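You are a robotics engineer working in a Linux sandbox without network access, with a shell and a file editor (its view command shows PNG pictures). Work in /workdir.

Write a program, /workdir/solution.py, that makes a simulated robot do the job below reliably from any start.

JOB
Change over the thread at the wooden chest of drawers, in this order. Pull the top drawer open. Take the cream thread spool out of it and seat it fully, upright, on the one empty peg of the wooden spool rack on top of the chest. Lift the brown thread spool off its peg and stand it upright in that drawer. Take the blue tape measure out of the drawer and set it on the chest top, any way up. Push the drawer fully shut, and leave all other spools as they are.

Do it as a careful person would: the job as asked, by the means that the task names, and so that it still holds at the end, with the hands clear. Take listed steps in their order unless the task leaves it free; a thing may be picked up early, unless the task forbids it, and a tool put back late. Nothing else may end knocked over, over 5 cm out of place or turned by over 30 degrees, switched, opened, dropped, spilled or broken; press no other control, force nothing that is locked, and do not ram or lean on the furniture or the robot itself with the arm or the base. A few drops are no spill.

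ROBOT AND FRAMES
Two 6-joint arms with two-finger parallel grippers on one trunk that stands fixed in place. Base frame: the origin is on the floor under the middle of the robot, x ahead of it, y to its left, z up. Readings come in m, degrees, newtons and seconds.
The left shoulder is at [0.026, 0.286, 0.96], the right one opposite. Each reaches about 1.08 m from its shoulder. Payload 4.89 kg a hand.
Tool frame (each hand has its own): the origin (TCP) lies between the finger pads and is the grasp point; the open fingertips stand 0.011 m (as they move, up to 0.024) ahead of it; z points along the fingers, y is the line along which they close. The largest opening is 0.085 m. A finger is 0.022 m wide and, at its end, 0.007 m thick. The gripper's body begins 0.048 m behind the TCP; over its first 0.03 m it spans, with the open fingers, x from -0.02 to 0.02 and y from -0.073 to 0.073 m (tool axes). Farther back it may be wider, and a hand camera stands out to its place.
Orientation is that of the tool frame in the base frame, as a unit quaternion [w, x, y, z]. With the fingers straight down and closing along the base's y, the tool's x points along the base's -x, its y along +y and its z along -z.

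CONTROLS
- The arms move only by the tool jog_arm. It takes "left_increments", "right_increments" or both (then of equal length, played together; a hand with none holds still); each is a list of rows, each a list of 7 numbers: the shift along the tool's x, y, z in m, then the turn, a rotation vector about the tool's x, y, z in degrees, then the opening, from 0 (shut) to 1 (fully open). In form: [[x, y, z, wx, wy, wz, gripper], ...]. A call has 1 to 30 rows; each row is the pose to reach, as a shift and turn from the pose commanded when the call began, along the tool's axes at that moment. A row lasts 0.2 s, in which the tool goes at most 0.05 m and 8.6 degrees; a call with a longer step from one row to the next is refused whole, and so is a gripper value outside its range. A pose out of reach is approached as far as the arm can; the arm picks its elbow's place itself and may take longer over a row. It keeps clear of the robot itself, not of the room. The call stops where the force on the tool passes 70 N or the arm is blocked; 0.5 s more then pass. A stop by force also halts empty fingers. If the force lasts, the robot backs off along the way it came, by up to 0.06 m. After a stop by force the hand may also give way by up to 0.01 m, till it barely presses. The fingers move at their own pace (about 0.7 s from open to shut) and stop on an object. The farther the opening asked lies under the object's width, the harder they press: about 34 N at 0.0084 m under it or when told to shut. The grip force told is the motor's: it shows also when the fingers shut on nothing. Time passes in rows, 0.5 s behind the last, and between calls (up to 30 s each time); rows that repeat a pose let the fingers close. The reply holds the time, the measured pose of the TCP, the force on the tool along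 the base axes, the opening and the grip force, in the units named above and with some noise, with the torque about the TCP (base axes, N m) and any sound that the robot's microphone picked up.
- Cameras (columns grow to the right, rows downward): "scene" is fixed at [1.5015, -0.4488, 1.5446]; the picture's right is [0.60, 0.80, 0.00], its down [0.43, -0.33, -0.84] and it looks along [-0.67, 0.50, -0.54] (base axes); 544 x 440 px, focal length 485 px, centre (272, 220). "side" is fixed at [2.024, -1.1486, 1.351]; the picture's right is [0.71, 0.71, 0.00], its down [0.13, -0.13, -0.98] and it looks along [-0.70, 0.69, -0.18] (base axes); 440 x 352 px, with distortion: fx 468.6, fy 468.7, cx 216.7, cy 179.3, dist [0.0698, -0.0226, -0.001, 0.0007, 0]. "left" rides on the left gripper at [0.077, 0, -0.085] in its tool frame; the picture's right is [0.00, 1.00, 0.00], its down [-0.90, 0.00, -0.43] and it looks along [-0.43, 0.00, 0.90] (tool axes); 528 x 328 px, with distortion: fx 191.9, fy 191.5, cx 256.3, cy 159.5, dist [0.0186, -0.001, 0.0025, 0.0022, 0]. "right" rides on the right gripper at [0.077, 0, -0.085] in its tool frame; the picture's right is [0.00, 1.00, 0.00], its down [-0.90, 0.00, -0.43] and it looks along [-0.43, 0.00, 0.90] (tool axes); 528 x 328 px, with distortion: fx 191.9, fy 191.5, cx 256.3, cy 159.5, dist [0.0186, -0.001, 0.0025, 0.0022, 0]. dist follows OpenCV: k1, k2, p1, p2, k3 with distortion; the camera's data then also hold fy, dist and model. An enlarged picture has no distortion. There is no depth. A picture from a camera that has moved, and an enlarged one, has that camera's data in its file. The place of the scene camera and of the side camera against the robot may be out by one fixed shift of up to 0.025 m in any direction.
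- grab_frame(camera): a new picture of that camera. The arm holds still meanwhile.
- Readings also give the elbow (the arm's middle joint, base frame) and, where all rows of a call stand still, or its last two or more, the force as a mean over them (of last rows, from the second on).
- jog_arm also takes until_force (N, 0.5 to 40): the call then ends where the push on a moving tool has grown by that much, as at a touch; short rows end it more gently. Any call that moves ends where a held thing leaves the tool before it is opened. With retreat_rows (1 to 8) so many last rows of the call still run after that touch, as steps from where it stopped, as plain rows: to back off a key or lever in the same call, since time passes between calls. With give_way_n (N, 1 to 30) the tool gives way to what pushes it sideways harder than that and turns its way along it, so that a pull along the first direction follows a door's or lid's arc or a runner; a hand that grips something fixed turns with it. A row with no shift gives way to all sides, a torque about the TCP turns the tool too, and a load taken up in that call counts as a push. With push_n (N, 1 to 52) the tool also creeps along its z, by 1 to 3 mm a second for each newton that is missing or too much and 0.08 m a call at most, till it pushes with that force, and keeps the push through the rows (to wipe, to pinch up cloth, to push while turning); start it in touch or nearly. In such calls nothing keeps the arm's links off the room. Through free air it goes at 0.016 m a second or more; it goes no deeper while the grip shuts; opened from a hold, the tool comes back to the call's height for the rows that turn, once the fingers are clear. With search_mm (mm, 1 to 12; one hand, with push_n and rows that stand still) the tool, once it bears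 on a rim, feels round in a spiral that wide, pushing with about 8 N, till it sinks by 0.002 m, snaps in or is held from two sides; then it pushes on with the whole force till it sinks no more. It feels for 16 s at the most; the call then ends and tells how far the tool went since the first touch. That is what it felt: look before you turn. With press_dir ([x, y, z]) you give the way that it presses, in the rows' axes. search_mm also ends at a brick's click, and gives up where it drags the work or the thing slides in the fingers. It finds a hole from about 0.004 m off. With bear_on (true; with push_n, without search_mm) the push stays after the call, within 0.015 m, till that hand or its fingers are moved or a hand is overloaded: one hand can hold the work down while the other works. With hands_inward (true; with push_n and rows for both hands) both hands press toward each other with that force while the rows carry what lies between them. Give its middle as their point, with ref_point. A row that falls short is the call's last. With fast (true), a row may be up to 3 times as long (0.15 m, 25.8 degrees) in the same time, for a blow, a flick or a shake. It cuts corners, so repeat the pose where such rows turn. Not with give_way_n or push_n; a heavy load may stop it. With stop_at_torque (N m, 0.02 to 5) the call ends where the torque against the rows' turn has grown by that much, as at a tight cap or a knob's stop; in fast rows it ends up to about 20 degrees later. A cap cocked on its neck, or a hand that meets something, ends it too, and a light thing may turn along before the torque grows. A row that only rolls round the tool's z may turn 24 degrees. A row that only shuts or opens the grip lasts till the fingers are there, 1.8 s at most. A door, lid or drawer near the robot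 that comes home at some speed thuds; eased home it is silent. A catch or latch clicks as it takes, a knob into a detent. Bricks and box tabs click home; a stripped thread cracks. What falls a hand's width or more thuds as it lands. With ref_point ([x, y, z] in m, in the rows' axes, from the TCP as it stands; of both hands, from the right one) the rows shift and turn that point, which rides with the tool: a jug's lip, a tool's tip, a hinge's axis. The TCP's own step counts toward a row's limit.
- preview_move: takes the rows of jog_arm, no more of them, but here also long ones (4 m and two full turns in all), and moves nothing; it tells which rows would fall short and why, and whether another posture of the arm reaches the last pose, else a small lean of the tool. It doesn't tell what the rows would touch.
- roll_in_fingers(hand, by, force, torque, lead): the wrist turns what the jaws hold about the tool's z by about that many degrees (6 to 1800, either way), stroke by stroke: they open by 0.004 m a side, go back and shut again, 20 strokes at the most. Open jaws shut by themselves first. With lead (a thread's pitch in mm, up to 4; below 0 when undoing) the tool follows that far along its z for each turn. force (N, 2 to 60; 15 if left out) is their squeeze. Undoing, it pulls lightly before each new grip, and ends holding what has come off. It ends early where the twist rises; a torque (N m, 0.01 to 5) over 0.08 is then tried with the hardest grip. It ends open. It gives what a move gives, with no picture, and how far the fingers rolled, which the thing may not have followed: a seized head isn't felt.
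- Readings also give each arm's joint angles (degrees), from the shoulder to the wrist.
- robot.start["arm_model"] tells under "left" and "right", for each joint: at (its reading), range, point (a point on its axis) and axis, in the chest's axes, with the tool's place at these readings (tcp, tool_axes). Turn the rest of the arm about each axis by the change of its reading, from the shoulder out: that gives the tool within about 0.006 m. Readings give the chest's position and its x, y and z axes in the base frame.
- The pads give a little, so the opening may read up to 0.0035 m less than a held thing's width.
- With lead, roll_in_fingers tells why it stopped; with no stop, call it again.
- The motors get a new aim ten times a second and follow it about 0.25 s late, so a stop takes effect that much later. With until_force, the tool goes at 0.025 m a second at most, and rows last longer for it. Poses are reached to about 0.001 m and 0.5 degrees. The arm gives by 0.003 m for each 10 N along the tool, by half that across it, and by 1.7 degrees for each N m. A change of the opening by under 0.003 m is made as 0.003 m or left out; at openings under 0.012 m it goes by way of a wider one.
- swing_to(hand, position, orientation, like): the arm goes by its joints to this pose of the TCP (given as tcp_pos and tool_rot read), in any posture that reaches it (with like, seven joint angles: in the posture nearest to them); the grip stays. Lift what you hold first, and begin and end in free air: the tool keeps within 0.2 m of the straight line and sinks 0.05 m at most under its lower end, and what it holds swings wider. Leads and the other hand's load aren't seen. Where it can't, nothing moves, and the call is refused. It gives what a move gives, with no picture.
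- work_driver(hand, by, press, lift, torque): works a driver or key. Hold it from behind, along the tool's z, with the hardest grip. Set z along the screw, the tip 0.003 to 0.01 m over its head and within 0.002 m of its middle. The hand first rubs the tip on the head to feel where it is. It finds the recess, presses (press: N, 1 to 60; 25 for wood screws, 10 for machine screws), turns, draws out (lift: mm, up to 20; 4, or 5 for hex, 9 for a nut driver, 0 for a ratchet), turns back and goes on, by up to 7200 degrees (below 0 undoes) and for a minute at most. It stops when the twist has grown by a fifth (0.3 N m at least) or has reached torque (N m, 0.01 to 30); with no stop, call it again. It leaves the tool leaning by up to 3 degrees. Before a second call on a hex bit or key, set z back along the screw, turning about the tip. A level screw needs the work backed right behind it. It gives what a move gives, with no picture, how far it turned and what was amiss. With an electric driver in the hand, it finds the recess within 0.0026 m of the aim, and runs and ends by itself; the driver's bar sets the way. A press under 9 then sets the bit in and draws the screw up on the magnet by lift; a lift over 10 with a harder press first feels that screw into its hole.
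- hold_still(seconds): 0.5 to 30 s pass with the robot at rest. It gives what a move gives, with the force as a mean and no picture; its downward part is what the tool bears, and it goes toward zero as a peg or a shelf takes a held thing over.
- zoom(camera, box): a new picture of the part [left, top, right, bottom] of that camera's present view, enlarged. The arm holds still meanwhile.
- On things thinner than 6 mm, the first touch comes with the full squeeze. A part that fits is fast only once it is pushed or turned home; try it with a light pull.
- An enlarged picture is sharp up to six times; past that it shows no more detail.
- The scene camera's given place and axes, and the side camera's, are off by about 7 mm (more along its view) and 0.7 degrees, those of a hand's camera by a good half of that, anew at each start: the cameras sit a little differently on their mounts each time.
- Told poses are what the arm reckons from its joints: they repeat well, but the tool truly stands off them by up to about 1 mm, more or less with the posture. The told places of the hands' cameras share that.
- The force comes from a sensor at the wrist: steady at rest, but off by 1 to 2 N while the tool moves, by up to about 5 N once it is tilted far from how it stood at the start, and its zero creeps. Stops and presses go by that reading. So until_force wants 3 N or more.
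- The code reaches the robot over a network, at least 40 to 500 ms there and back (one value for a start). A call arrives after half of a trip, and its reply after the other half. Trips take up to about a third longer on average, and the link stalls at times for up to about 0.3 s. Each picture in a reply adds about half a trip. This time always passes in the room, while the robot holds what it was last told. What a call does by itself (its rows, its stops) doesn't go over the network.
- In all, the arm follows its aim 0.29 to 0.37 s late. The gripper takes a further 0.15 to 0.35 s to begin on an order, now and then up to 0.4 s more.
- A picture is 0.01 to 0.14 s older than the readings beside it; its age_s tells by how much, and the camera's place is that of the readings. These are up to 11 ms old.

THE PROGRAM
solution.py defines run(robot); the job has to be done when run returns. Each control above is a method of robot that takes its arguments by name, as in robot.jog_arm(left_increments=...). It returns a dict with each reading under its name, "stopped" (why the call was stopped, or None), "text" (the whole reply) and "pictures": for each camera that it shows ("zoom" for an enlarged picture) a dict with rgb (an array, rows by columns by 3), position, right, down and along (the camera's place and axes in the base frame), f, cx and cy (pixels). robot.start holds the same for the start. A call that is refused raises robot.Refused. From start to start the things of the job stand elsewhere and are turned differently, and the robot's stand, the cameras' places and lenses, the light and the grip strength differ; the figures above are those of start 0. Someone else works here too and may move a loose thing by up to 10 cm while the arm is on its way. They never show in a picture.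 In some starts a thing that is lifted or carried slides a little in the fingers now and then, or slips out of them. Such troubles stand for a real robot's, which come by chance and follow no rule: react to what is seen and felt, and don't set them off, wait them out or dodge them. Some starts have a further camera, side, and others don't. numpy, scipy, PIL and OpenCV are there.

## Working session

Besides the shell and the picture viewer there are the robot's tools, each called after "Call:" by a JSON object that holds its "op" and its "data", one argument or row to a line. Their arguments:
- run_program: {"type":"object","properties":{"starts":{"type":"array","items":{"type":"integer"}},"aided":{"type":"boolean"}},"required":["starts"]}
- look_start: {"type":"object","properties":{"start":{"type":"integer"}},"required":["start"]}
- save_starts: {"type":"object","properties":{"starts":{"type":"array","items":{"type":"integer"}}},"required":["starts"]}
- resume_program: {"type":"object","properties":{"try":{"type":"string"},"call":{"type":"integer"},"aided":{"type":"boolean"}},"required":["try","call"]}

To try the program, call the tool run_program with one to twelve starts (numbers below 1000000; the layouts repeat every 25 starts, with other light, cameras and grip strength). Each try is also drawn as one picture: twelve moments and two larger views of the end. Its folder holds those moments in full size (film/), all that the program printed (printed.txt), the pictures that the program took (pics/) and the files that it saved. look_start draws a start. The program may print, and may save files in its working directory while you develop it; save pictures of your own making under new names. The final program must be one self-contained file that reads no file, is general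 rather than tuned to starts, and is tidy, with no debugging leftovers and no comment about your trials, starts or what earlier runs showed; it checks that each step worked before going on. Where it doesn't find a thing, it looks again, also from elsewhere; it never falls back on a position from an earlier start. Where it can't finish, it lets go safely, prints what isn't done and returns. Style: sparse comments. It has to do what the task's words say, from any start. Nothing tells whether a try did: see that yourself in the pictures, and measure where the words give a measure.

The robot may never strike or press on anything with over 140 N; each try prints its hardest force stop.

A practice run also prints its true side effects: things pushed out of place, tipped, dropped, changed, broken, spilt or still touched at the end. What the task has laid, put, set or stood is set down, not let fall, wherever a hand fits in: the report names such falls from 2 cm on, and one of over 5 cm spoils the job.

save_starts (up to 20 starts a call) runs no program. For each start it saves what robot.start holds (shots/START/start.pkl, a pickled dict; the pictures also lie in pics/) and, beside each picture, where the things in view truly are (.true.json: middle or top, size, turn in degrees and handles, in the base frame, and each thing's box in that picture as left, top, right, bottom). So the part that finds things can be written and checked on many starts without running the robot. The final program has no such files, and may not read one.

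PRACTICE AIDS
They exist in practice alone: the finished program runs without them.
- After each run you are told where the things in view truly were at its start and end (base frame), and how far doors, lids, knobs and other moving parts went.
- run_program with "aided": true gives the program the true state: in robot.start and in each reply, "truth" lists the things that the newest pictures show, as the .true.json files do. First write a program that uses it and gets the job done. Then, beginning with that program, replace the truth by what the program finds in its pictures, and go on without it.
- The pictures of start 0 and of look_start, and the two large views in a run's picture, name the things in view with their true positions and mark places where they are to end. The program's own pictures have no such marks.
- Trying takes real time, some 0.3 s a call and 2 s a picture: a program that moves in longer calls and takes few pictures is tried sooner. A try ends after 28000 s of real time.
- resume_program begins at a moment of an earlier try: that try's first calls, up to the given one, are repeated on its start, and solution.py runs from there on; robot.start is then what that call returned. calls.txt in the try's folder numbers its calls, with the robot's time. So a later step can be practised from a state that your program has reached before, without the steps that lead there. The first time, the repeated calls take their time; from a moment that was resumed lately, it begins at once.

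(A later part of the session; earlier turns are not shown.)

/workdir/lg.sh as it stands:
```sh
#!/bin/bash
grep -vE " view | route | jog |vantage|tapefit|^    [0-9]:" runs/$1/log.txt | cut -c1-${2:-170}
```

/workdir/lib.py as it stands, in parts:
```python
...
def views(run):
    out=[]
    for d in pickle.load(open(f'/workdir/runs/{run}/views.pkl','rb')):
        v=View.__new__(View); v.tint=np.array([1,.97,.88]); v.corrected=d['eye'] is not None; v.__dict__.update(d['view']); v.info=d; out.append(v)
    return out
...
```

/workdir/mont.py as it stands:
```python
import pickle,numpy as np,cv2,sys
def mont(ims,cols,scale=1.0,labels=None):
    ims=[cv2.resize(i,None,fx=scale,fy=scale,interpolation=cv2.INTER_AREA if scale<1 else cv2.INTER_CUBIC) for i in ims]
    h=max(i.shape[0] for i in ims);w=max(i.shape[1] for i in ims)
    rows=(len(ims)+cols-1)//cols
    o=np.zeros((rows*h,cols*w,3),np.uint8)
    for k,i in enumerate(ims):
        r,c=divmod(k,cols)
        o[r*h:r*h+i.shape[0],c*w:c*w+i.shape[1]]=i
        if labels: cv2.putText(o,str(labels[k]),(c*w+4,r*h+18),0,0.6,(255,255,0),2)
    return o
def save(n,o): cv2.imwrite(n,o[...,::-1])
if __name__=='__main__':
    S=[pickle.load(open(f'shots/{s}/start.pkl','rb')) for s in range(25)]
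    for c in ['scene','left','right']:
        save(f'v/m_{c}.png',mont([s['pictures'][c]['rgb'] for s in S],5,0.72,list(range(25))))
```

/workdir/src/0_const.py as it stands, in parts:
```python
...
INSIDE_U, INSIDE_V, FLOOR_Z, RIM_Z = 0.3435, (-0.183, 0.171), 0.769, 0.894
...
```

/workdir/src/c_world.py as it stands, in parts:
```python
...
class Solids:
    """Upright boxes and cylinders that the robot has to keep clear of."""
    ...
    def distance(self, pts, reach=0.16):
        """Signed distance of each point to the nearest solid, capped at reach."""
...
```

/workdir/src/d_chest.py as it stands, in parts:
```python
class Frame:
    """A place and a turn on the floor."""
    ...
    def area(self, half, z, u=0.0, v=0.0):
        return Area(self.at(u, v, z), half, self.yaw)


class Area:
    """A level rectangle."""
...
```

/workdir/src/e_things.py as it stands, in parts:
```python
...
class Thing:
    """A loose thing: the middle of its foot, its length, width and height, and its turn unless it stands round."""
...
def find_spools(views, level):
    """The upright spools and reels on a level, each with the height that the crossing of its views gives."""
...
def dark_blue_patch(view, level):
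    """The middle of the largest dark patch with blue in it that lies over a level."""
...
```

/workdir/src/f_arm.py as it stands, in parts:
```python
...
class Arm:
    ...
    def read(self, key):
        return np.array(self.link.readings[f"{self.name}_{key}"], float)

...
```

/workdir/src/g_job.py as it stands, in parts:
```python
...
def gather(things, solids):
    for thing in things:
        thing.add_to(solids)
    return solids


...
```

Call:
{"op": "run_program", "data": {
  "starts": [6,7,9,10,12,13,14,21],
  "aided": true
}}

```text
start 6: the program ran to its end; ended at 319 s after 115 calls; force stops 0; side effects: none; picture: runs/013_start6/film.png
truly, at the start (base frame, m): top notions chest drawer middle [0.797, 0.051, 0.81], slid to 0.0 (shut 0.0, open 0.343); free peg top [0.904, 0.33, 0.962], turned -135.0 degrees; thread spool middle [1.019, 0.151, 0.989], turned -135.0 degrees; notions chest top top [0.845, 0.004, 0.95], turned -135.0 degrees; measuring jug middle [0.704, -0.138, 1.022], turned -135.0 degrees
truly, at the end (base frame, m): top notions chest drawer middle [0.797, 0.051, 0.81], slid to 0.0 (shut 0.0, open 0.343); thread spool middle [0.904, 0.331, 0.989], turned -154.0 degrees; free peg top [0.904, 0.33, 0.962], turned -135.0 degrees; thread spool middle [0.688, 0.047, 0.796], turned -6.0 degrees; tape measure middle [0.834, 0.226, 0.983], turned 105.0 degrees; notions chest top top [0.845, 0.004, 0.95], turned -135.0 degrees; measuring jug middle [0.704, -0.138, 1.022], turned -135.0 degrees
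truly, parts that move: top notions chest drawer slides from 0 (shut) to 343 (open) mm: 0 at the start, 0 to 335.4 on the way, 0 at the end; second notions chest drawer slides from 0 (shut) to 343 (open) mm: 0 at the start, 0 to 0 on the way, 0 at the end
seat cream: the left arm was stopped: stopped in row 9 (left hand): the held thing left the tool; the commanded pose is now the measured one
Done.

start 7: the program ran to its end; ended at 306 s after 130 calls; force stops 0; side effects: spool cream was dragged, not carried; picture: runs/013_start7/film.png
truly, at the start (base frame, m): top notions chest drawer middle [0.797, 0.051, 0.81], slid to 0.0 (shut 0.0, open 0.343); free peg top [0.904, 0.33, 0.962], turned -135.0 degrees; thread spool middle [1.019, 0.151, 0.989], turned -135.0 degrees; notions chest top top [0.845, 0.004, 0.95], turned -135.0 degrees; measuring jug middle [0.704, -0.138, 1.022], turned -135.0 degrees
truly, at the end (base frame, m): top notions chest drawer middle [0.555, 0.294, 0.81], slid to 0.343 (shut 0.0, open 0.343); thread spool middle [0.793, 0.327, 0.796], turned -56.0 degrees; free peg top [0.904, 0.33, 0.962], turned -135.0 degrees; thread spool middle [1.019, 0.151, 0.989], turned -135.0 degrees; top notions chest drawer inside top [0.598, 0.25, 0.769], turned -135.0 degrees; tape measure middle [0.708, 0.559, 0.803], turned 77.0 degrees; notions chest top top [0.845, 0.004, 0.95], turned -135.0 degrees; measuring jug middle [0.704, -0.138, 1.022], turned -135.0 degrees
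truly, parts that move: top notions chest drawer slides from 0 (shut) to 343 (open) mm: 0 at the start, 0 to 343 on the way, 343 at the end; second notions chest drawer slides from 0 (shut) to 343 (open) mm: 0 at the start, 0 to 0 on the way, 0 at the end
seat cream: something in the drawer has been moved
seat cream: something in the drawer has been moved
seat cream: something in the drawer has been moved
seat cream: something in the drawer has been moved
seat cream: something in the drawer has been moved
seat cream: something in the drawer has been moved
Not done: seat the cream spool; stand the brown spool in the drawer; set the tape measure on the top; shut the drawer

start 9: the program ran to its end; ended at 271 s after 91 calls; force stops 0; side effects: none; picture: runs/013_start9/film.png
truly, at the start (base frame, m): top notions chest drawer middle [0.797, 0.051, 0.81], slid to 0.0 (shut 0.0, open 0.343); free peg top [0.904, 0.33, 0.962], turned -135.0 degrees; thread spool middle [1.019, 0.151, 0.989], turned -135.0 degrees; notions chest top top [0.845, 0.004, 0.95], turned -135.0 degrees; measuring jug middle [0.704, -0.138, 1.022], turned -135.0 degrees
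truly, at the end (base frame, m): top notions chest drawer middle [0.797, 0.051, 0.81], slid to 0.0 (shut 0.0, open 0.343); thread spool middle [0.905, 0.328, 0.989], turned -151.0 degrees; free peg top [0.904, 0.33, 0.962], turned -135.0 degrees; thread spool middle [0.82, -0.056, 0.796], turned 99.0 degrees; tape measure middle [0.825, 0.218, 0.983], turned -120.0 degrees; notions chest top top [0.845, 0.004, 0.95], turned -135.0 degrees; measuring jug middle [0.704, -0.138, 1.022], turned -135.0 degrees
truly, parts that move: top notions chest drawer slides from 0 (shut) to 343 (open) mm: 0 at the start, 0 to 343 on the way, 0 at the end; second notions chest drawer slides from 0 (shut) to 343 (open) mm: 0 at the start, 0 to 0 on the way, 0 at the end
Done.

start 10: the program ran to its end; ended at 253 s after 91 calls; force stops 0; side effects: none; picture: runs/013_start10/film.png
truly, at the start (base frame, m): top notions chest drawer middle [0.797, 0.051, 0.81], slid to 0.0 (shut 0.0, open 0.343); free peg top [0.904, 0.33, 0.962], turned -135.0 degrees; thread spool middle [1.019, 0.151, 0.989], turned -135.0 degrees; notions chest top top [0.845, 0.004, 0.95], turned -135.0 degrees; measuring jug middle [0.704, -0.138, 1.022], turned -135.0 degrees
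truly, at the end (base frame, m): top notions chest drawer middle [0.797, 0.051, 0.81], slid to 0.0 (shut 0.0, open 0.343); thread spool middle [0.904, 0.33, 0.989], turned 160.0 degrees; free peg top [0.904, 0.33, 0.962], turned -135.0 degrees; thread spool middle [0.82, -0.059, 0.796], turned 100.0 degrees; tape measure middle [0.833, 0.226, 0.983], turned -166.0 degrees; notions chest top top [0.845, 0.004, 0.95], turned -135.0 degrees; measuring jug middle [0.704, -0.138, 1.022], turned -135.0 degrees
truly, parts that move: top notions chest drawer slides from 0 (shut) to 343 (open) mm: 0 at the start, 0 to 343 on the way, 0 at the end; second notions chest drawer slides from 0 (shut) to 343 (open) mm: 0 at the start, 0 to 0 on the way, 0 at the end
Done.

start 12: the program ran to its end; ended at 320 s after 113 calls; force stops 0; side effects: none; picture: runs/013_start12/film.png
truly, at the start (base frame, m): top notions chest drawer middle [0.797, 0.051, 0.81], slid to 0.0 (shut 0.0, open 0.343); free peg top [0.904, 0.33, 0.962], turned -135.0 degrees; thread spool middle [1.019, 0.151, 0.989], turned -135.0 degrees; notions chest top top [0.845, 0.004, 0.95], turned -135.0 degrees; measuring jug middle [0.704, -0.138, 1.022], turned -135.0 degrees; fabric offcut middle [0.847, 0.012, 0.951], its own corners [[1.019, -0.011, 0.95], [0.847, 0.175, 0.952], [0.692, 0.04, 0.951], [0.864, -0.145, 0.955]], 100% lying open
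truly, at the end (base frame, m): top notions chest drawer middle [0.797, 0.051, 0.81], slid to 0.0 (shut 0.0, open 0.343); thread spool middle [0.904, 0.327, 0.989], turned 99.0 degrees; free peg top [0.904, 0.328, 0.962], turned -135.0 degrees; thread spool middle [0.881, -0.001, 0.796], turned 103.0 degrees; tape measure middle [0.836, 0.226, 0.983], turned -150.0 degrees; notions chest top top [0.845, 0.004, 0.95], turned -135.0 degrees; measuring jug middle [0.704, -0.138, 1.022], turned -135.0 degrees; fabric offcut middle [0.847, 0.012, 0.951], its own corners [[1.019, -0.011, 0.95], [0.847, 0.175, 0.952], [0.692, 0.04, 0.951], [0.864, -0.145, 0.955]], 100% lying open
truly, parts that move: top notions chest drawer slides from 0 (shut) to 343 (open) mm: 0 at the start, 0 to 343 on the way, 0 at the end; second notions chest drawer slides from 0 (shut) to 343 (open) mm: 0 at the start, 0 to 0 on the way, 0 at the end
seat cream: the left arm was stopped: stopped in row 7 (left hand): the held thing left the tool; the commanded pose is now the measured one
Done.

start 13: the program ran to its end; ended at 323 s after 132 calls; force stops 0; side effects: spool cream was dragged, not carried; picture: runs/013_start13/film.png
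truly, at the start (base frame, m): top notions chest drawer middle [1.0, 0.228, 0.81], slid to 0.0 (shut 0.0, open 0.343); free peg top [0.727, 0.106, 0.962], turned 0.0 degrees; thread spool middle [0.773, 0.314, 0.989], turned 0.0 degrees; notions chest top top [1.0, 0.295, 0.95], turned 0.0 degrees
truly, at the end (base frame, m): top notions chest drawer middle [1.0, -0.115, 0.81], slid to 0.343 (shut 0.0, open 0.343); thread spool middle [0.836, -0.179, 0.796], turned -30.0 degrees; free peg top [0.727, 0.106, 0.962], turned 0.0 degrees; thread spool middle [0.773, 0.314, 0.989], turned 0.0 degrees; top notions chest drawer inside top [1.0, -0.054, 0.769], turned 0.0 degrees; tape measure middle [0.682, -0.012, 0.803], turned -87.0 degrees; notions chest top top [1.0, 0.295, 0.95], turned 0.0 degrees
truly, parts that move: top notions chest drawer slides from 0 (shut) to 343 (open) mm: 0 at the start, 0 to 343 on the way, 343 at the end; second notions chest drawer slides from 0 (shut) to 343 (open) mm: 0 at the start, 0 to 0 on the way, 0 at the end
open drawer: the drawer did not go all the way
seat cream: something in the drawer has been moved
seat cream: something in the drawer has been moved
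seat cream: something in the drawer has been moved
seat cream: something in the drawer has been moved
seat cream: something in the drawer has been moved
seat cream: something in the drawer has been moved
Not done: seat the cream spool; stand the brown spool in the drawer; set the tape measure on the top; shut the drawer

start 14: the program ran to its end; ended at 270 s after 98 calls; force stops 0; side effects: none; picture: runs/013_start14/film.png
truly, at the start (base frame, m): top notions chest drawer middle [0.797, 0.051, 0.81], slid to 0.0 (shut 0.0, open 0.343); free peg top [0.904, 0.33, 0.962], turned -135.0 degrees; thread spool middle [1.019, 0.151, 0.989], turned -135.0 degrees; notions chest top top [0.845, 0.004, 0.95], turned -135.0 degrees; measuring jug middle [0.704, -0.138, 1.022], turned -135.0 degrees
truly, at the end (base frame, m): top notions chest drawer middle [0.797, 0.051, 0.81], slid to 0.0 (shut 0.0, open 0.343); thread spool middle [0.904, 0.331, 0.989], turned -92.0 degrees; free peg top [0.905, 0.33, 0.962], turned -135.0 degrees; thread spool middle [0.809, -0.072, 0.796], turned 96.0 degrees; tape measure middle [0.831, 0.223, 0.983], turned 15.0 degrees; notions chest top top [0.845, 0.004, 0.95], turned -135.0 degrees; measuring jug middle [0.704, -0.138, 1.022], turned -135.0 degrees
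truly, parts that move: top notions chest drawer slides from 0 (shut) to 343 (open) mm: 0 at the start, 0 to 343 on the way, 0 at the end; second notions chest drawer slides from 0 (shut) to 343 (open) mm: 0 at the start, 0 to 0 on the way, 0 at the end
Done.

start 21: the program ran to its end; ended at 586 s after 224 calls; force stops 0; side effects: silk reel was pushed out of place; picture: runs/013_start21/film.png
truly, at the start (base frame, m): top notions chest drawer middle [0.9, 0.228, 0.81], slid to 0.0 (shut 0.0, open 0.343); free peg top [0.627, 0.106, 0.962], turned 0.0 degrees; thread spool middle [0.673, 0.314, 0.989], turned 0.0 degrees; notions chest top top [0.9, 0.295, 0.95], turned 0.0 degrees; thread spool middle [0.627, 0.262, 0.989], turned 0.0 degrees; thread spool middle [0.627, 0.21, 0.989], turned 0.0 degrees; thread spool middle [0.627, 0.314, 0.989], turned 0.0 degrees; thread spool middle [0.627, 0.158, 0.989], turned 0.0 degrees; thread spool middle [0.673, 0.262, 0.989], turned 0.0 degrees; thread spool middle [0.673, 0.21, 0.989], turned 0.0 degrees; thread spool middle [0.673, 0.158, 0.989], turned 0.0 degrees; spool rack middle [0.65, 0.21, 0.975], turned 0.0 degrees; thread spool middle [0.673, 0.106, 0.989], turned 0.0 degrees
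truly, at the end (base frame, m): top notions chest drawer middle [0.9, 0.228, 0.81], slid to 0.0 (shut 0.0, open 0.343); thread spool middle [0.627, 0.104, 0.989], turned -123.0 degrees; free peg top [0.627, 0.105, 0.962], turned 0.0 degrees; thread spool middle [0.603, 0.323, 0.796], turned 99.0 degrees; tape measure middle [0.78, 0.118, 0.966], turned 134.0 degrees; notions chest top top [0.9, 0.295, 0.95], turned 0.0 degrees; thread spool middle [0.627, 0.261, 0.989], turned 0.0 degrees; thread spool middle [0.627, 0.209, 0.989], turned 0.0 degrees; thread spool middle [0.627, 0.313, 0.989], turned 0.0 degrees; thread spool middle [0.627, 0.157, 0.989], turned 0.0 degrees; thread spool middle [0.672, 0.26, 0.989], turned 1.0 degrees; thread spool middle [0.673, 0.209, 0.989], turned 0.0 degrees; thread spool middle [0.673, 0.157, 0.989], turned 0.0 degrees; spool rack middle [0.65, 0.209, 0.975], turned 0.0 degrees; thread spool middle [0.673, 0.105, 0.989], turned 0.0 degrees
truly, parts that move: top notions chest drawer slides from 0 (shut) to 343 (open) mm: 0 at the start, 0 to 343 on the way, 0 at the end; second notions chest drawer slides from 0 (shut) to 343 (open) mm: 0 at the start, 0 to 0 on the way, 0 at the end
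stow brown: the left arm was stopped: stopped in row 4 (left hand): the held thing left the tool; the commanded pose is now the measured one
stow brown: the right arm was stopped: stopped in row 7 (right hand): the held thing left the tool; the commanded pose is now the measured one
lay out tape: the right arm was stopped: stopped in row 9 (right hand): the held thing left the tool; the commanded pose is now the measured one
lay out tape: it slipped out of the fingers
Done.
```

```bash
cd /workdir && for s in 7 13; do echo == $s; ./lg.sh 013_start$s 150 | grep -vE "rack F|calib|hidden" | head -34 | tail -30; done
```

```text
== 7
[12 28 71] knob offset -0.0008
[18 55 142] slid 0.3471
[29 67 174] survey 
    T([0.7014 0.427  0.769 ],h0.0409,c[0.53 0.31 0.19])
    T([0.6301 0.3557 0.769 ],h0.0412,c[0.3  0.24 0.39])
    T([0.5589 0.2846 0.769 ],h0.0413,c[0.61 0.54 0.3 ])
    T([0.4878 0.2134 0.769 ],h0.0415,c[0.23 0.38 0.39])
    T([0.7903 0.3266 0.769 ],h0.0520,c[0.76 0.72 0.6 ])
    T([0.4164 0.1422 0.769 ],h0.0414,c[0.59 0.39 0.45])
    T([0.7051 0.5603 0.769 ],h0.0670,yaw78.7)
[29 67 181] plan -12.1606 left -25 [0.0085 0.     0.0301] [ 0.0372  0.421  -0.9063] False
[32 85 209] again T([0.7903 0.3266 0.769 ],h0.0540,c[0.75 0.69 0.55]) T([0.7973 0.3269 0.769 ],h0.0540,c[0.75 0.69 0.55])
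[32 85 214] plan -11.8499 left -25 [0.0085 0.     0.0301] [ 0.0372  0.421  -0.9063] False
[34 92 224] again T([0.7973 0.3269 0.769 ],h0.0540,c[0.75 0.69 0.55]) T([0.7971 0.3266 0.769 ],h0.0540,c[0.75 0.69 0.55])
[35 92 226] unknown [0.7992 0.3242 0.7932]
[35 92 226] TROUBLE something in the drawer has been moved
[49 113 282] survey 
    T([0.6991 0.4243 0.769 ],h0.0470,c[0.57 0.31 0.16])
    T([0.6289 0.3541 0.769 ],h0.0472,c[0.27 0.21 0.36])
    T([0.5586 0.2838 0.769 ],h0.0474,c[0.59 0.51 0.25])
    T([0.4885 0.2138 0.769 ],h0.0476,c[0.3  0.4  0.41])
    T([0.4187 0.1441 0.769 ],h0.0480,c[0.6  0.45 0.48])
    T([0.7863 0.3252 0.769 ],h0.0580,c[0.69 0.65 0.53])
    T([0.7059 0.5584 0.769 ],h0.0670,yaw77.4)
[49 113 288] plan -13.3541 left -25 [0.0085 0.     0.0301] [-0.0364  0.421  -0.9063] False
[53 134 323] again T([0.7863 0.3252 0.769 ],h0.0540,c[0.75 0.69 0.55]) T([0.7972 0.3277 0.769 ],h0.0540,c[0.75 0.69 0.55])
[53 134 330] plan -11.8205 left -25 [0.0085 0.     0.0301] [ 0.0004  0.4226 -0.9063] False
[55 142 344] again T([0.7972 0.3277 0.769 ],h0.0540,c[0.75 0.69 0.55]) T([0.797  0.3273 0.769 ],h0.0540,c[0.75 0.69 0.55])
[56 142 346] unknown [0.7993 0.325  0.7932]
[56 142 346] TROUBLE something in the drawer has been moved
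== 13
[16 52 112] knob offset -0.0013
[22 78 171] slid 0.3368
[22 78 171] TROUBLE the drawer did not go all the way
[24 82 180] knob [   -inf    -inf -2.4367    -inf] right -1 [ 0.      0.9397 -0.342 ]
[25 82 182] knob offset -0.0015
[28 94 207] slid 0.3445
[45 118 271] survey 
    T([ 0.8359 -0.1799  0.769 ],h0.0542,c[0.43 0.4  0.32])
    T([ 0.7998 -0.105   0.769 ],h0.0428,c[0.49 0.3  0.23])
    T([ 0.8998 -0.1048  0.769 ],h0.0434,c[0.27 0.21 0.35])
    T([ 0.9996 -0.1047  0.769 ],h0.0437,c[0.55 0.47 0.19])
    T([ 1.0997 -0.1045  0.769 ],h0.0436,c[0.16 0.33 0.34])
    T([ 1.1991 -0.1045  0.769 ],h0.0442,c[0.53 0.34 0.4 ])
    T([ 0.6811 -0.0123  0.769 ],h0.0670,yaw92.5)
[45 118 281] plan -10.0810 right -15 [0.0036 0.     0.0185] [ 0.0001 -0.2588 -0.9659] False
[48 136 307] again T([ 0.8359 -0.1799  0.769 ],h0.0540,c[0.75 0.69 0.55]) T([ 0.836  -0.1805  0.769 ],h0.0540,c[0.75 0.69 0.55])
[49 136 310] unknown [ 0.836  -0.1835  0.7932]
[49 136 310] TROUBLE something in the drawer has been moved
[61 151 352] survey 
    T([ 0.8369 -0.1798  0.769 ],h0.0520,c[0.45 0.42 0.34])
    T([ 0.8004 -0.1046  0.769 ],h0.0412,c[0.49 0.34 0.26])
    T([ 0.901  -0.1043  0.769 ],h0.0415,c[0.25 0.19 0.32])
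    T([ 1.0018 -0.1041  0.769 ],h0.0411,c[0.55 0.47 0.16])
    T([ 1.1021 -0.104   0.769 ],h0.0415,c[0.15 0.33 0.33])
    T([ 1.2031 -0.1038  0.769 ],h0.0414,c[0.47 0.3  0.35])
    T([ 0.6812 -0.0124  0.769 ],h0.0670,yaw93.9)
[61 151 360] plan -10.8335 right -15 [0.0036 0.     0.0185] [ 0.0001 -0.2588 -0.9659] False
[64 170 387] again T([ 0.8369 -0.1798  0.769 ],h0.0540,c[0.75 0.69 0.55]) T([ 0.8359 -0.1803  0.769 ],h0.0540,c[0.75 0.69 0.55])
[65 170 389] unknown [ 0.8358 -0.1833  0.7932]
[65 170 389] TROUBLE something in the drawer has been moved
```

```bash
cd /workdir && ./lg.sh 013_start21 150 | grep -vE "rack F|calib|hidden" | tail -n +22 | cut -c1-150; grep -B3 "held thing left" runs/013_start21/log.txt | grep -E "jog" | cut -c1-130
```

```text
[62 169 395] plan -7.0900 left 10 [-0.0035  0.      0.0317] [-0.1328  0.1119 -0.9848] False
[66 185 421] again T([0.6719 0.3158 0.962 ],h0.0540,c[0.24 0.17 0.11]) T([0.6733 0.3136 0.962 ],h0.0540,c[0.24 0.17 0.11])
[69 191 433] gripped 0.0291 [ 0.9 -0.1  0.5] [-0.0005  0.0004  0.0001]
[70 194 439] bring [-0.16   -0.3355  0.769 ] 1.1042 [-0.1677  0.0449 -0.9848]
[71 196 447] TROUBLE the left arm was stopped: stopped in row 4 (left hand): the held thing left the tool; the commanded pose is now the measured one
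[85 220 505] survey 
    T([ 0.9004 -0.1024  0.769 ],h0.0368,c[0.52 0.45 0.17])
    T([ 1.0029 -0.1023  0.769 ],h0.0346,c[0.18 0.32 0.32])
    T([ 0.6987 -0.1032  0.769 ],h0.0375,c[0.68 0.41 0.25])
    T([ 0.7993 -0.1026  0.769 ],h0.0377,c[0.3  0.26 0.36])
    T([ 1.1071 -0.1021  0.769 ],h0.0318,c[0.48 0.31 0.36])
    T([ 0.6891 -0.1625  0.769 ],h0.0670,yaw156.9)
[85 220 507] lyingfit 0.0804 [ 0.8513 -0.2566  2.0547] [0. 0. 0. 0.]
[100 252 572] survey 
    T([1.1191 0.1389 0.95  ],h0.0485,c[0.99 0.99 1.  ])
    T([1.1427 0.1594 0.95  ],h0.0488,c[0.97 0.96 0.96])
    T([1.0635 0.3231 0.95  ],h0.0485,c[1. 1. 1.])
[100 252 574] lyingfit 0.1214 [0.8005 0.2205 1.3861] [0.1465 0.1824 0.1654 0.3287]
[100 252 574] fell [0.675  0.3116 1.0867] T([0.8005 0.2205 0.95  ],h0.0290,yaw79.4,c[0.31 0.19 0.12])
[100 252 595] plan -25.9889 right 30 [0.     0.     0.0165] [ 0.2167  0.4506 -0.866 ] False
[104 287 656] lyingfit 0.2609 [0.7991 0.2231 1.4399] [0.2924 0.3564 0.4146 0.4635]
[104 287 656] again T([0.8005 0.2205 0.95  ],h0.0290,yaw259.4,c[0.31 0.19 0.12]) T([0.7991 0.2231 0.95  ],h0.0290,yaw262.5,c[0.31 0.19 0.12])
[107 294 667] gripped 0.0588 [-0.3  1.4 -0.1] [0.0001 0.0001 0.0002]
[108 297 673] bring [-0.06  -0.306  0.769] -15.8372 [ 0.5   -0.    -0.866]
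[110 306 696] TROUBLE the right arm was stopped: stopped in row 7 (right hand): the held thing left the tool; the commanded pose is now the measured o
[124 326 748] survey 
    T([ 0.8988 -0.1012  0.769 ],h0.0440,c[0.53 0.45 0.19])
    T([ 0.9985 -0.1011  0.769 ],h0.0438,c[0.15 0.29 0.3 ])
    T([ 1.0979 -0.1012  0.769 ],h0.0439,c[0.48 0.31 0.36])
    T([ 0.6997 -0.101   0.769 ],h0.0433,c[0.51 0.34 0.28])
    T([ 0.7992 -0.1012  0.769 ],h0.0440,c[0.25 0.19 0.33])
    T([ 0.6906 -0.1593  0.769 ],h0.0670,yaw158.3)
[124 326 749] lyingfit 0.3603 [ 0.6815 -0.0553  2.8445] [0.3979 0.4309 0.2632 0.3362]
[124 326 749] fell [0.8559 0.0458 1.0624] T([ 0.6815 -0.0553  0.769 ],h0.0290,yaw163.0,c[0.31 0.19 0.12])
[124 326 757] plan -13.8978 right 0 [0.     0.     0.0165] [ 0.  0. -1.] False
[127 343 789] lyingfit 0.3533 [ 0.6808 -0.0535  2.8676] [0.3957 0.4924 0.4713 0.4382]
[127 343 789] again T([ 0.6815 -0.0553  0.769 ],h0.0290,yaw163.0,c[0.31 0.19 0.12]) T([ 0.6808 -0.0535  0.769 ],h0.0290,yaw164.3,c[0.31 0.19 0.12])
[131 351 806] gripped 0.0273 [-0.5  0.1  0.7] [-0.0006  0.0003  0.0002]
[132 354 817] bring [-0.16  -0.306  0.769] -5.5945 [ 0.  0. -1.]
[136 364 848] lowered [0.     0.0001 0.0001] [-0.5  0.3  1.9]
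[139 369 860] lyingfit 0.3501 [ 0.7421 -0.0106  1.0308] [0.432  0.4647 0.406  0.4528]
[139 369 860] placed T([ 0.7419 -0.0108  0.769 ],h0.0290,yaw-134.9,c[0.31 0.19 0.12]) T([ 0.7421 -0.0106  0.769 ],h0.0290,yaw239.1,c[0.31 0.19 0.12])
[139 369 860] plan -9.1736 right 60 [-0.0061  0.      0.021 ] [-0.4284  0.2578 -0.866 ] False
[143 379 884] lyingfit 0.4105 [ 0.75   -0.014   1.0424] [0.4306 0.4327 0.4791 0.3726]
[143 379 884] again T([ 0.7421 -0.0106  0.769 ],h0.0290,yaw239.1,c[0.31 0.19 0.12]) T([ 0.75  -0.014  0.769],h0.0290,yaw239.7,c[0.31 0.19 0.12])
[143 379 885] plan -8.6819 right 60 [-0.0061  0.      0.021 ] [-0.4313  0.2529 -0.866 ] False
[145 382 892] lyingfit 0.4122 [ 0.75   -0.0141  1.0454] [0.4163 0.4258 0.4456 0.3599]
[145 382 892] again T([ 0.75  -0.014  0.769],h0.0290,yaw239.7,c[0.31 0.19 0.12]) T([ 0.75   -0.0141  0.769 ],h0.0290,yaw239.9,c[0.31 0.19 0.12])
[149 389 910] gripped 0.0273 [ 1.  -0.1 -0.9] [-0.      0.0006  0.    ]
[150 392 919] bring [-0.298  -0.3155  0.769 ] 0.4288 [-0.8365  0.2241 -0.5   ]
[155 406 953] lowered [0.0004 0.     0.0048] [ 2.2 -0.8 -0.8]
[158 410 959] placed T([ 0.6039 -0.0205  0.769 ],h0.0540,c[0.31 0.19 0.12]) T([ 0.6009 -0.0193  0.769 ],h0.0540,c[0.31 0.19 0.12])
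[158 410 965] plan -1.1986 right -10 [0.0001 0.     0.0045] [-0.0645 -0.1612 -0.9848] False
[161 423 986] again T([ 0.6906 -0.1593  0.769 ],h0.0670,yaw158.3) T([ 0.691  -0.1589  0.769 ],h0.0670,yaw156.1)
[165 433 998] gripped 0.0720 [-0.1 -0.5  0.8] [-0.     -0.0009  0.0009]
[166 436 1003] TROUBLE the right arm was stopped: stopped in row 9 (right hand): the held thing left the tool; the commanded pose is now the measured 
[178 451 1033] survey 
    T([ 0.799  -0.1015  0.769 ],h0.0446,c[0.23 0.17 0.28])
    T([ 0.898  -0.1015  0.769 ],h0.0451,c[0.57 0.49 0.2 ])
    T([ 0.997  -0.1015  0.769 ],h0.0452,c[0.18 0.32 0.33])
    T([ 1.0955 -0.1017  0.769 ],h0.0458,c[0.5  0.31 0.37])
    T([ 0.7402 -0.0268  0.769 ],h0.0440,c[0.56 0.32 0.19])
    T([ 0.5992 -0.0155  0.769 ],h0.0485,c[0.37 0.24 0.16])
    T([ 0.7138 -0.1139  0.769 ],h0.0320,yaw-27.3)
[178 451 1033] bring [-0.34  -0.165  0.95 ] 5.9300 [-0.1736 -0.     -0.9848]
[180 466 1051] TROUBLE it slipped out of the fingers
[199 502 1111] survey 
    T([ 0.9949 -0.1019  0.769 ],h0.0483,c[0.16 0.3  0.3 ])
    T([ 0.7986 -0.1024  0.769 ],h0.0502,c[0.55 0.54 0.54])
    T([ 0.8968 -0.102   0.769 ],h0.0485,c[0.53 0.45 0.22])
    T([ 0.7407 -0.0296  0.769 ],h0.0511,c[0.68 0.45 0.32])
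    T([ 0.6059 -0.0204  0.769 ],h0.0598,c[0.36 0.25 0.17])
    T([ 1.0926 -0.1017  0.769 ],h0.0487,c[0.51 0.33 0.38])
    T([ 0.7147 -0.1151  0.769 ],h0.0320,yaw-26.9)
[199 502 1112] plan -1.5898 right 10 [-0.0003  0.      0.018 ] [ 0.079   0.1547 -0.9848] False
[201 517 1128] again T([ 0.7147 -0.1151  0.769 ],h0.0320,yaw-26.9) T([ 0.7138 -0.114   0.769 ],h0.0320,yaw-25.7)
[205 526 1141] gripped 0.0720 [-0.6  0.4  0.5] [ 0.0002 -0.0004  0.0003]
[206 529 1146] bring [-0.12  -0.175  0.95 ] 5.0461 [ 0.1228  0.1228 -0.9848]
[209 538 1159] lowered [-0.0002 -0.      0.0036] [-0.2  0.4 -2.2]
[212 541 1167] placed T([0.7816 0.1203 0.95  ],h0.0320,yaw-44.9) T([0.7806 0.1213 0.95  ],h0.0320,yaw315.1)
[212 541 1167] knob [   -inf    -inf -2.4367    -inf] right -1 [ 0.      0.9397 -0.342 ]
[215 550 1177] knob offset -0.0031
[221 577 1216] slid -0.0041
[70 194 439]  jog left 7 [0.675  0.3116 1.0867] [ 0.5 -0.3 -1. ] 0.0291 {} None
[71 196 447]  jog left 17 [0.686  0.234  1.1361] [ 1.2 -0.4 -0.2] 0.0168 {} stopped in row 4 (left hand): the held thing left the 
[109 304 690]  jog right 24 [0.8559 0.0458 1.0624] [-1.7  1.4  0.5] 0.0588 {} None
[110 306 696]  jog right 24 [0.8611 0.0137 1.0552] [-1.1  1.2  1.3] 0.0177 {} stopped in row 7 (right hand): the held thing left t
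[164 431 994]  jog right 15 [ 0.6913 -0.1591  0.8077] [-0.1 -0.3  1.1] 0.0852 {'until_force': 4} None
[165 433 998]  jog right 1 [ 0.6913 -0.1592  0.8078] [-0.1 -0.5  0.8] 0.0720 {} None
[166 436 1003]  jog right 11 [ 0.6917 -0.158   0.9082] [-0.2 -0.1  0.2] 0.0543 {} stopped in row 9 (right hand): the held thing le
```

```bash
cd /workdir && for s in 6 12; do echo == $s; grep -vE " view |tapefit|^    [0-9]:|h0.04|hidden|vantage|rack F" runs/013_start$s/log.txt | grep -B12 -A28 -m1 "TROUBLE" | grep -v " route " | cut -c1-165; done; grep -H slid runs/013_*/log.txt
```

```text
== 6
[30 87 217]  jog left 1 [0.7501 0.5265 1.0539] [ 1.2  0.4 -0.3] 0.0389 {} None
[31 90 223]  jog left 11 [0.629  0.4268 0.9398] [-0.2  0.7 -0.6] 0.0389 {} None
[32 90 224] again T([0.6291 0.427  0.769 ],h0.0540,c[0.75 0.69 0.55]) T([0.631  0.4306 0.769 ],h0.0540,c[0.75 0.69 0.55])
[34 93 231]  jog left 7 [0.6317 0.43   0.8589] [-0.1  0.1  0.4] 0.0389 {} None
[35 96 237]  jog left 11 [0.6306 0.4301 0.8153] [-0.2  0.2 -0.1] 0.0389 {'until_force': 4} None
[36 98 240]  jog left 1 [0.6306 0.4301 0.8154] [-0.3  0.2  0.1] 0.0283 {} None
[36 98 240] gripped 0.0283 [-0.3  0.2  0.1] [-0.0004 -0.0001  0.0004]
[37 101 246]  jog left 11 [0.6322 0.4299 0.94  ] [-0.6 -0.2 -0.7] 0.0283 {} None
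[37 101 246] bring [-0.2734 -0.1888  0.962 ] -4.6190 [-0.0714  0.05   -0.9962]
[38 103 251]  jog left 15 [0.8267 0.3882 1.0304] [-0.1  0.6 -0.3] 0.0168 {} stopped in row 9 (left hand): the held thing left the tool; the commanded pose is now the
[38 103 251] TROUBLE the left arm was stopped: stopped in row 9 (left hand): the held thing left the tool; the commanded pose is now the measured one
[39 106 255]  jog left 1 [0.8269 0.3882 1.0299] [-0.3  0.1 -0.4] 0.0853 {} None
[40 110 263]  jog left 17 [0.945  0.5526 1.1475] [ 1.2  0.2 -2.6] 0.0853 {} None
[42 113 269]  jog left 7 [0.7968 0.4067 1.1482] [ 1.7  0.6 -2.4] 0.0853 {} None
[44 117 278]  jog left 7 [0.6225 0.4328 1.0545] [ 0.4  0.4 -1.4] 0.0853 {} None
[48 121 289]  jog left 10 [0.416  0.2283 1.0554] [ 1.3  0.3 -2.2] 0.0853 {} None
[51 121 299] survey 
    T([0.7782 0.4072 0.769 ],h0.0548,c[0.61 0.58 0.49])
    T([0.8291 0.4362 0.769 ],h0.0670,yaw149.0)
[51 121 309] plan -10.7525 left -5 [0.0012 0.     0.0189] [-0.0868 -0.0079 -0.9962] False
[52 138 332]  jog left 1 [0.4161 0.2283 1.0554] [ 1.1  0.  -2. ] 0.0380 {} None
[53 142 340]  jog left 19 [0.7782 0.4071 0.9395] [-0.8  0.4  0.5] 0.0380 {} None
[54 142 341] again T([0.7782 0.4072 0.769 ],h0.0540,c[0.75 0.69 0.55]) T([0.7783 0.4084 0.769 ],h0.0540,c[0.75 0.69 0.55])
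[56 146 347]  jog left 7 [0.7775 0.4081 0.8588] [ 0.4  0.2 -0.5] 0.0380 {} None
[57 149 353]  jog left 11 [0.7775 0.4076 0.815 ] [-0.2  0.3  0. ] 0.0380 {'until_force': 4} None
[58 150 357]  jog left 1 [0.7775 0.4076 0.8151] [-0.2  0.1  0.2] 0.0279 {} None
[58 150 357] gripped 0.0279 [-0.2  0.1  0.2] [-0.0005 -0.0004  0.0001]
[59 153 366]  jog left 11 [0.778  0.4077 0.9403] [-0.4  0.3 -1.3] 0.0279 {} None
[59 153 366] bring [-0.2733 -0.1886  0.962 ] -4.1663 [-0.0714  0.05   -0.9962]
[60 157 374]  jog left 14 [0.9031 0.3305 1.0742] [ 0.4  0.3 -0.5] 0.0279 {} None
[61 157 376] rack again F(0.9614,0.2398,224.95) F(0.9608,0.2416,224.95) [5 6 7 8 4 9]
[62 159 380]  jog left 3 [0.9027 0.3316 1.0626] [-0.1 -0.1 -0.4] 0.0279 {} None
[63 161 385]  jog left 6 [0.9021 0.331  1.0512] [ 0.1 -0.1 -0.3] 0.0279 {'until_force': 4} None
== 12
[30 91 237]  jog left 1 [0.7534 0.5229 1.0549] [ 2.9  2.5 -2. ] 0.0388 {} None
[31 94 243]  jog left 11 [0.7415 0.3564 0.9412] [-0.5  0.  -0.2] 0.0388 {} None
[32 94 245] again T([0.7417 0.3578 0.769 ],h0.0540,c[0.75 0.69 0.55]) T([0.7422 0.3577 0.769 ],h0.0540,c[0.75 0.69 0.55])
[34 98 251]  jog left 7 [0.7414 0.3576 0.8586] [ 0.2 -0.9 -0.4] 0.0388 {} None
[35 101 257]  jog left 11 [0.7425 0.3569 0.8149] [-0.5 -0.7  0.3] 0.0388 {'until_force': 4} None
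[36 102 260]  jog left 1 [0.7424 0.3569 0.8151] [-0.5 -0.5  0.4] 0.0267 {} None
[36 102 260] gripped 0.0267 [-0.5 -0.5  0.4] [ 0.0003 -0.0004  0.0001]
[37 105 267]  jog left 11 [0.7424 0.3573 0.9398] [ 0.  -0.4 -0.8] 0.0267 {} None
[37 105 267] bring [-0.2734 -0.1884  0.962 ] -4.3865 [-0.0714  0.05   -0.9962]
[38 108 273]  jog left 13 [0.7944 0.4087 1.0077] [-0.5 -0.4  0.2] 0.0168 {} stopped in row 7 (left hand): the held thing left the tool; the commanded pose is now the
[38 108 273] TROUBLE the left arm was stopped: stopped in row 7 (left hand): the held thing left the tool; the commanded pose is now the measured one
[39 110 277]  jog left 1 [0.7944 0.4088 1.0076] [-0.3 -0.1  0. ] 0.0853 {} None
[40 115 287]  jog left 18 [0.9459 0.5524 1.1481] [3.  1.  1.1] 0.0853 {} None
[42 118 294]  jog left 7 [0.7998 0.4044 1.1479] [3.5 1.5 0.5] 0.0853 {} None
[44 122 303]  jog left 7 [0.6212 0.4343 1.0556] [ 2.2  1.4 -0.2] 0.0853 {} None
[48 126 316]  jog left 10 [0.4173 0.2289 1.0545] [2.7 0.7 1.8] 0.0853 {} None
[51 126 331] survey 
    T([0.779  0.3918 0.769 ],h0.0550,c[0.65 0.62 0.52])
    T([0.543  0.3698 0.769 ],h0.0670,yaw141.5)
[51 126 339] plan -10.6801 left -5 [0.0012 0.     0.0189] [-0.0754 -0.0437 -0.9962] False
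[52 145 365]  jog left 1 [0.4171 0.2289 1.0546] [2.7 0.8 2.1] 0.0388 {} None
[53 149 372]  jog left 16 [0.778  0.3923 0.9407] [-0.6 -0.2  0.3] 0.0388 {} None
[54 149 374] again T([0.779  0.3918 0.769 ],h0.0540,c[0.75 0.69 0.55]) T([0.7801 0.3906 0.769 ],h0.0540,c[0.75 0.69 0.55])
[56 152 380]  jog left 7 [0.7803 0.3895 0.8586] [0.1 0.1 0.2] 0.0388 {} None
[57 155 386]  jog left 11 [0.7804 0.3903 0.8157] [-0.2 -0.4  0.6] 0.0388 {'until_force': 4} None
[58 157 390]  jog left 1 [0.7804 0.3903 0.8159] [-0.4 -0.3  0.8] 0.0293 {} None
[58 157 390] gripped 0.0293 [-0.4 -0.3  0.8] [0.0004 0.0001 0.0009]
[59 160 397]  jog left 11 [0.7797 0.3901 0.9395] [-0.3 -0.4 -0.4] 0.0293 {} None
[59 160 398] bring [-0.2736 -0.1887  0.962 ] -4.4439 [-0.0714  0.05   -0.9962]
[60 164 408]  jog left 13 [0.9066 0.3289 1.0744] [0.1 0.  0.5] 0.0293 {} None
[61 164 410] rack again F(0.9637,0.2399,224.83) F(0.9617,0.2374,224.95) [5 6 2 7 8 4 9]
[62 166 415]  jog left 3 [0.9046 0.328  1.0627] [0.  0.3 0.5] 0.0293 {} None
[63 168 419]  jog left 6 [0.9044 0.3266 1.053 ] [-0.3  0.   0. ] 0.0293 {'until_force': 4} None
runs/013_start10/log.txt:[18 55 151] slid 0.3463
runs/013_start10/log.txt:[88 243 571] slid -0.0027
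runs/013_start12/log.txt:[18 56 152] slid 0.3439
runs/013_start12/log.txt:[110 311 752] slid -0.0023
runs/013_start13/log.txt:[22 78 171] slid 0.3368
runs/013_start13/log.txt:[28 94 207] slid 0.3445
runs/013_start14/log.txt:[18 53 143] slid 0.3471
runs/013_start14/log.txt:[95 260 615] slid -0.0023
runs/013_start21/log.txt:[25 88 199] slid 0.3436
runs/013_start21/log.txt:[221 577 1216] slid -0.0041
runs/013_start6/log.txt:[18 54 143] slid 0.3403
runs/013_start6/log.txt:[112 309 710] slid -0.0005
runs/013_start7/log.txt:[18 55 142] slid 0.3471
runs/013_start9/log.txt:[18 57 145] slid 0.3465
runs/013_start9/log.txt:[88 261 613] slid -0.0023
```

```bash
cd /workdir && grep -nE "^\[(4[5-9]) " runs/013_start13/log.txt | cut -c1-140; cat > t26.py <<'E'
from lib import *
V=views('013_start13')
import re
L=open('runs/013_start13/log.txt').read()
k=int(re.findall(r'\[49 \d+ \d+\]  view (\d+)',L)[0]); v=V[k]
foot=np.array([.836,-.1805,.769]); near=Area(foot,.09)
S=find_spools([v],near); print([(s.foot,s.size) for s in S], dark_blue_patch(v,near))
known=gather([Thing([0.8359,-0.1799,0.769],(.029,.029,.0542))],Solids()); print([known.distance(s.middle[None]) for s in S])
save('v/a.png',mont([v.rgb,V[k-1].rgb],2))
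E
python3 t26.py; sed -n '/def approach/,/def holding/p' src/g_job.py
```

```text
99:[45 118 267]  view 14 334
100:[45 118 267] hidden 1 182
101:[45 118 270] tapefit [np.float64(0.43), np.float64(0.43), np.float64(0.43), np.float64(0.43), np.float64(0.43), np.float64(0.25), np.flo
102:[45 118 271] survey 
110:[45 118 281] plan -10.0810 right -15 [0.0036 0.     0.0185] [ 0.0001 -0.2588 -0.9659] False
111:[46 133 300]  jog right 1 [ 0.8721 -0.2137  1.0559] [-0.9 -0.6  0. ] 0.0392 {} None
112:[46 133 300]  route right 1 [0.05   0.0346]
113:[47 136 306]  jog right 10 [ 0.8356 -0.179   0.9403] [ 0.  -1.   0.1] 0.0392 {} None
114:[48 136 307]  view 15 521
115:[48 136 307] again T([ 0.8359 -0.1799  0.769 ],h0.0540,c[0.75 0.69 0.55]) T([ 0.836  -0.1805  0.769 ],h0.0540,c[0.75 0.69 0.55])
116:[49 136 309]  view 16 316
117:[49 136 310] unknown [ 0.836  -0.1835  0.7932]
118:[49 136 310] TROUBLE something in the drawer has been moved
119:[49 136 310] vantage right [-0.2503 -0.3364  1.262 ] 7.1566
[(array([ 0.836 , -0.1835,  0.769 ]), array([0.029 , 0.029 , 0.0485])), (array([ 0.8011, -0.1045,  0.769 ]), array([0.029 , 0.029 , 0.0485])), (array([ 0.8984, -0.1045,  0.769 ]), array([0.029 , 0.029 , 0.0485]))] None
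[array([-0.0109], dtype=float32), array([0.0686], dtype=float32), array([0.0834], dtype=float32)]
    def approach(self, thing, goal, holds):
        """Brings a hand over the thing, and plans anew where the close view of it does not suit the plan."""
        for _ in range(3):
            arm, grip, rot, way = self.plan(thing, holds(thing), goal)
            self.use(arm)
            self.survey_rack()
            arm.fingers(grip.opening)
            arm.travel(grip.tcp(thing.middle, rot) + way, rot, self.solids())
            now = self.see_again(thing)
            dbg("again", thing, now)
            if now is None:
                break
            rots = np.array([rot, rotm(UP * now.turn_from(thing)) @ rot])
            planned, left = self.descent(arm, grip, grip.tcp([thing.middle, now.middle], rots), rots, way,
                                         self.solids(thing))
            if now.yaw is not None:
                self.forget(thing)
                self.note(now)
            if np.linalg.norm(now.top - thing.top) < 0.007 and abs(now.turn_from(thing)) < 0.25 and left > planned - 3:
                return now, grip, rots[1], way
            thing = now
        raise Trouble("it is no longer where it was")

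    def pick(self, thing, goal, holds=Thing.holds):
        thing, grip, rot, way = self.approach(thing, goal, holds)
        arm, pos = self.arm, grip.tcp(thing.middle, rot)
        if thing.foot[2] < RIM_Z:
            self.check_around(thing.foot)
        self.way_back = grip.opening, pos + way
        arm.line(pos + way * (thing.top[2] + 0.036 - pos[2]) / way[2], rot)
        if arm.line(pos, rot, step=0.005, until_force=4) and np.linalg.norm(arm.pos - pos) > 0.004:
            raise Trouble("the hand met something on its way down")
        grip.middle = grip.middle + (pos - arm.pos) @ rot * (1, 0, 1)
        arm.fingers(thing.size.min() - 0.012)
        dbg("gripped", arm.gap, arm.read("contact_force"), arm.pos - pos)
        if not thing.size.min() - 0.006 < arm.gap < grip.width + 0.006:
            raise Trouble("the fingers missed it")
        self.held, arm.load = grip, grip.balls
        self.forget(thing)
        self.back_off()
        self.check_hold()

    def holding(self):
```

```bash
cd /workdir && python3 -c "
from lib import *
print(sum(Frame(1,.3,y).area(.1,FLOOR_Z).z!=FLOOR_Z for y in np.random.default_rng(0).normal(0,1,1000)),'of 1000 yaws give another key')"
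for s in 6 13 9 12 21; do grep -B3 "slid" runs/013_start$s/log.txt | cut -c1-165 | sed 's/stopped in row/STOP/'; echo; done
```

```text
253 of 1000 yaws give another key
[16 46 120]  jog left 21 [0.6551 0.477  0.8315] [  9.1 -10.    1.1] 0.0340 {'until_force': 30, 'give_way_n': 10} None
[17 51 138]  jog left 21 [0.5768 0.5555 0.8316] [  5.4 -13.6   4.3] 0.0340 {'until_force': 30, 'give_way_n': 10} None
[18 54 143]  jog left 21 [0.5726 0.5596 0.8317] [-2.3  0.4 -0.3] 0.0340 {'until_force': 6.0} STOP 8 (left hand): the force on the tool changed by as much a
[18 54 143] slid 0.3403
--
[110 300 683]  jog left 21 [0.7294 0.4027 0.8299] [-5.7  9.3 -2.8] 0.0340 {'until_force': 30, 'give_way_n': 10} None
[111 306 702]  jog left 21 [0.8078 0.3241 0.8299] [-2.5 12.2 -8.9] 0.0340 {'until_force': 30, 'give_way_n': 10} None
[112 309 710]  jog left 21 [0.814  0.3182 0.8297] [-0.1  0.8 -2.5] 0.0340 {'until_force': 8.584239995867069} STOP 13 (left hand): the force on the tool cha
[112 309 710] slid -0.0005

[20 70 153]  jog right 21 [ 0.7991 -0.1734  0.8303] [ 1.  14.3  0. ] 0.0340 {'until_force': 30, 'give_way_n': 10} None
[21 76 167]  jog right 21 [ 0.7989 -0.285   0.8305] [-3.7 14.3  2.5] 0.0340 {'until_force': 30, 'give_way_n': 10} None
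[22 78 171]  jog right 21 [ 0.799  -0.2871  0.8304] [-3.6 -1.1  2.1] 0.0340 {'until_force': 6.0} STOP 4 (right hand): the force on the tool changed by as m
[22 78 171] slid 0.3368
--
[26 87 190]  jog right 6 [ 0.7997 -0.2872  0.8306] [-2.   0.6 -0.9] 0.0596 {'until_force': 8} None
[27 89 194]  jog right 1 [ 0.799  -0.2871  0.8307] [-5.8  0.3  0.3] 0.0340 {} None
[28 94 207]  jog right 19 [ 0.7989 -0.2948  0.8307] [-3.1  1.8 -1.1] 0.0340 {'until_force': 18.701141613739537} STOP 19 (right hand): the force on the tool
[28 94 207] slid 0.3445

[16 48 117]  jog left 21 [0.6556 0.4773 0.832 ] [  7.5 -12.5   4.3] 0.0341 {'until_force': 30, 'give_way_n': 10} None
[17 53 133]  jog left 21 [0.5762 0.5564 0.832 ] [  8.2 -12.1   3.8] 0.0341 {'until_force': 30, 'give_way_n': 10} None
[18 57 145]  jog left 21 [0.5681 0.5646 0.8324] [5.4 0.6 1.3] 0.0341 {'until_force': 6.0} STOP 16 (left hand): the force on the tool changed by as much as 
[18 57 145] slid 0.3465
--
[86 251 582]  jog left 21 [0.728  0.4047 0.831 ] [-8.5  7.9  0.6] 0.0341 {'until_force': 30, 'give_way_n': 10} None
[87 257 601]  jog left 21 [0.807  0.3251 0.831 ] [-4.  11.2 -1.6] 0.0341 {'until_force': 30, 'give_way_n': 10} None
[88 261 613]  jog left 20 [0.8144 0.318  0.8311] [1.5 3.4 1.6] 0.0341 {'until_force': 8.233433886486297} STOP 16 (left hand): the force on the tool changed
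[88 261 613] slid -0.0023

[16 47 123]  jog left 21 [0.6566 0.4759 0.8307] [ 11.3 -10.3   2.4] 0.0340 {'until_force': 30, 'give_way_n': 10} None
[17 52 142]  jog left 21 [0.5777 0.5549 0.8308] [10.7 -9.3  1.8] 0.0340 {'until_force': 30, 'give_way_n': 10} None
[18 56 152]  jog left 21 [0.5712 0.5612 0.8311] [3.6 0.5 2.7] 0.0340 {'until_force': 6.0} STOP 13 (left hand): the force on the tool changed by as much as 
[18 56 152] slid 0.3439
--
[108 301 722]  jog left 21 [0.7301 0.4026 0.8311] [-9.8  6.7  2.2] 0.0340 {'until_force': 30, 'give_way_n': 10} None
[109 307 742]  jog left 21 [0.8086 0.3238 0.8314] [-6.   8.5  1.9] 0.0340 {'until_force': 30, 'give_way_n': 10} None
[110 311 752]  jog left 21 [0.8161 0.3162 0.8316] [3.8 1.7 1.4] 0.0340 {'until_force': 8.74329938383502} STOP 15 (left hand): the force on the tool changed
[110 311 752] slid -0.0023

[23 79 175]  jog right 21 [ 0.6985 -0.1738  0.8318] [-2.5 15.2 -1.1] 0.0339 {'until_force': 30, 'give_way_n': 10} None
[24 84 189]  jog right 21 [ 0.6985 -0.2839  0.8319] [-5.6 15.4 -1. ] 0.0339 {'until_force': 30, 'give_way_n': 10} None
[25 88 199]  jog right 21 [ 0.6985 -0.2932  0.832 ] [-0.7  3.2  0.1] 0.0339 {'until_force': 6.0} STOP 14 (right hand): the force on the tool changed by as 
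[25 88 199] slid 0.3436
--
[219 568 1201]  jog right 21 [ 0.6986 -0.0692  0.8313] [ -1.6 -11.2  -0.7] 0.0339 {'until_force': 30, 'give_way_n': 10} None
[220 573 1210]  jog right 21 [0.6982 0.0414 0.831 ] [  2.6 -10.1  -2.2] 0.0339 {'until_force': 30, 'give_way_n': 10} None
[221 577 1216]  jog right 21 [0.6985 0.054  0.8319] [ 3.2  3.5 -0.4] 0.0339 {'until_force': 8.8952295701316} STOP 17 (right hand): the force on the tool ch
[221 577 1216] slid -0.0041
```

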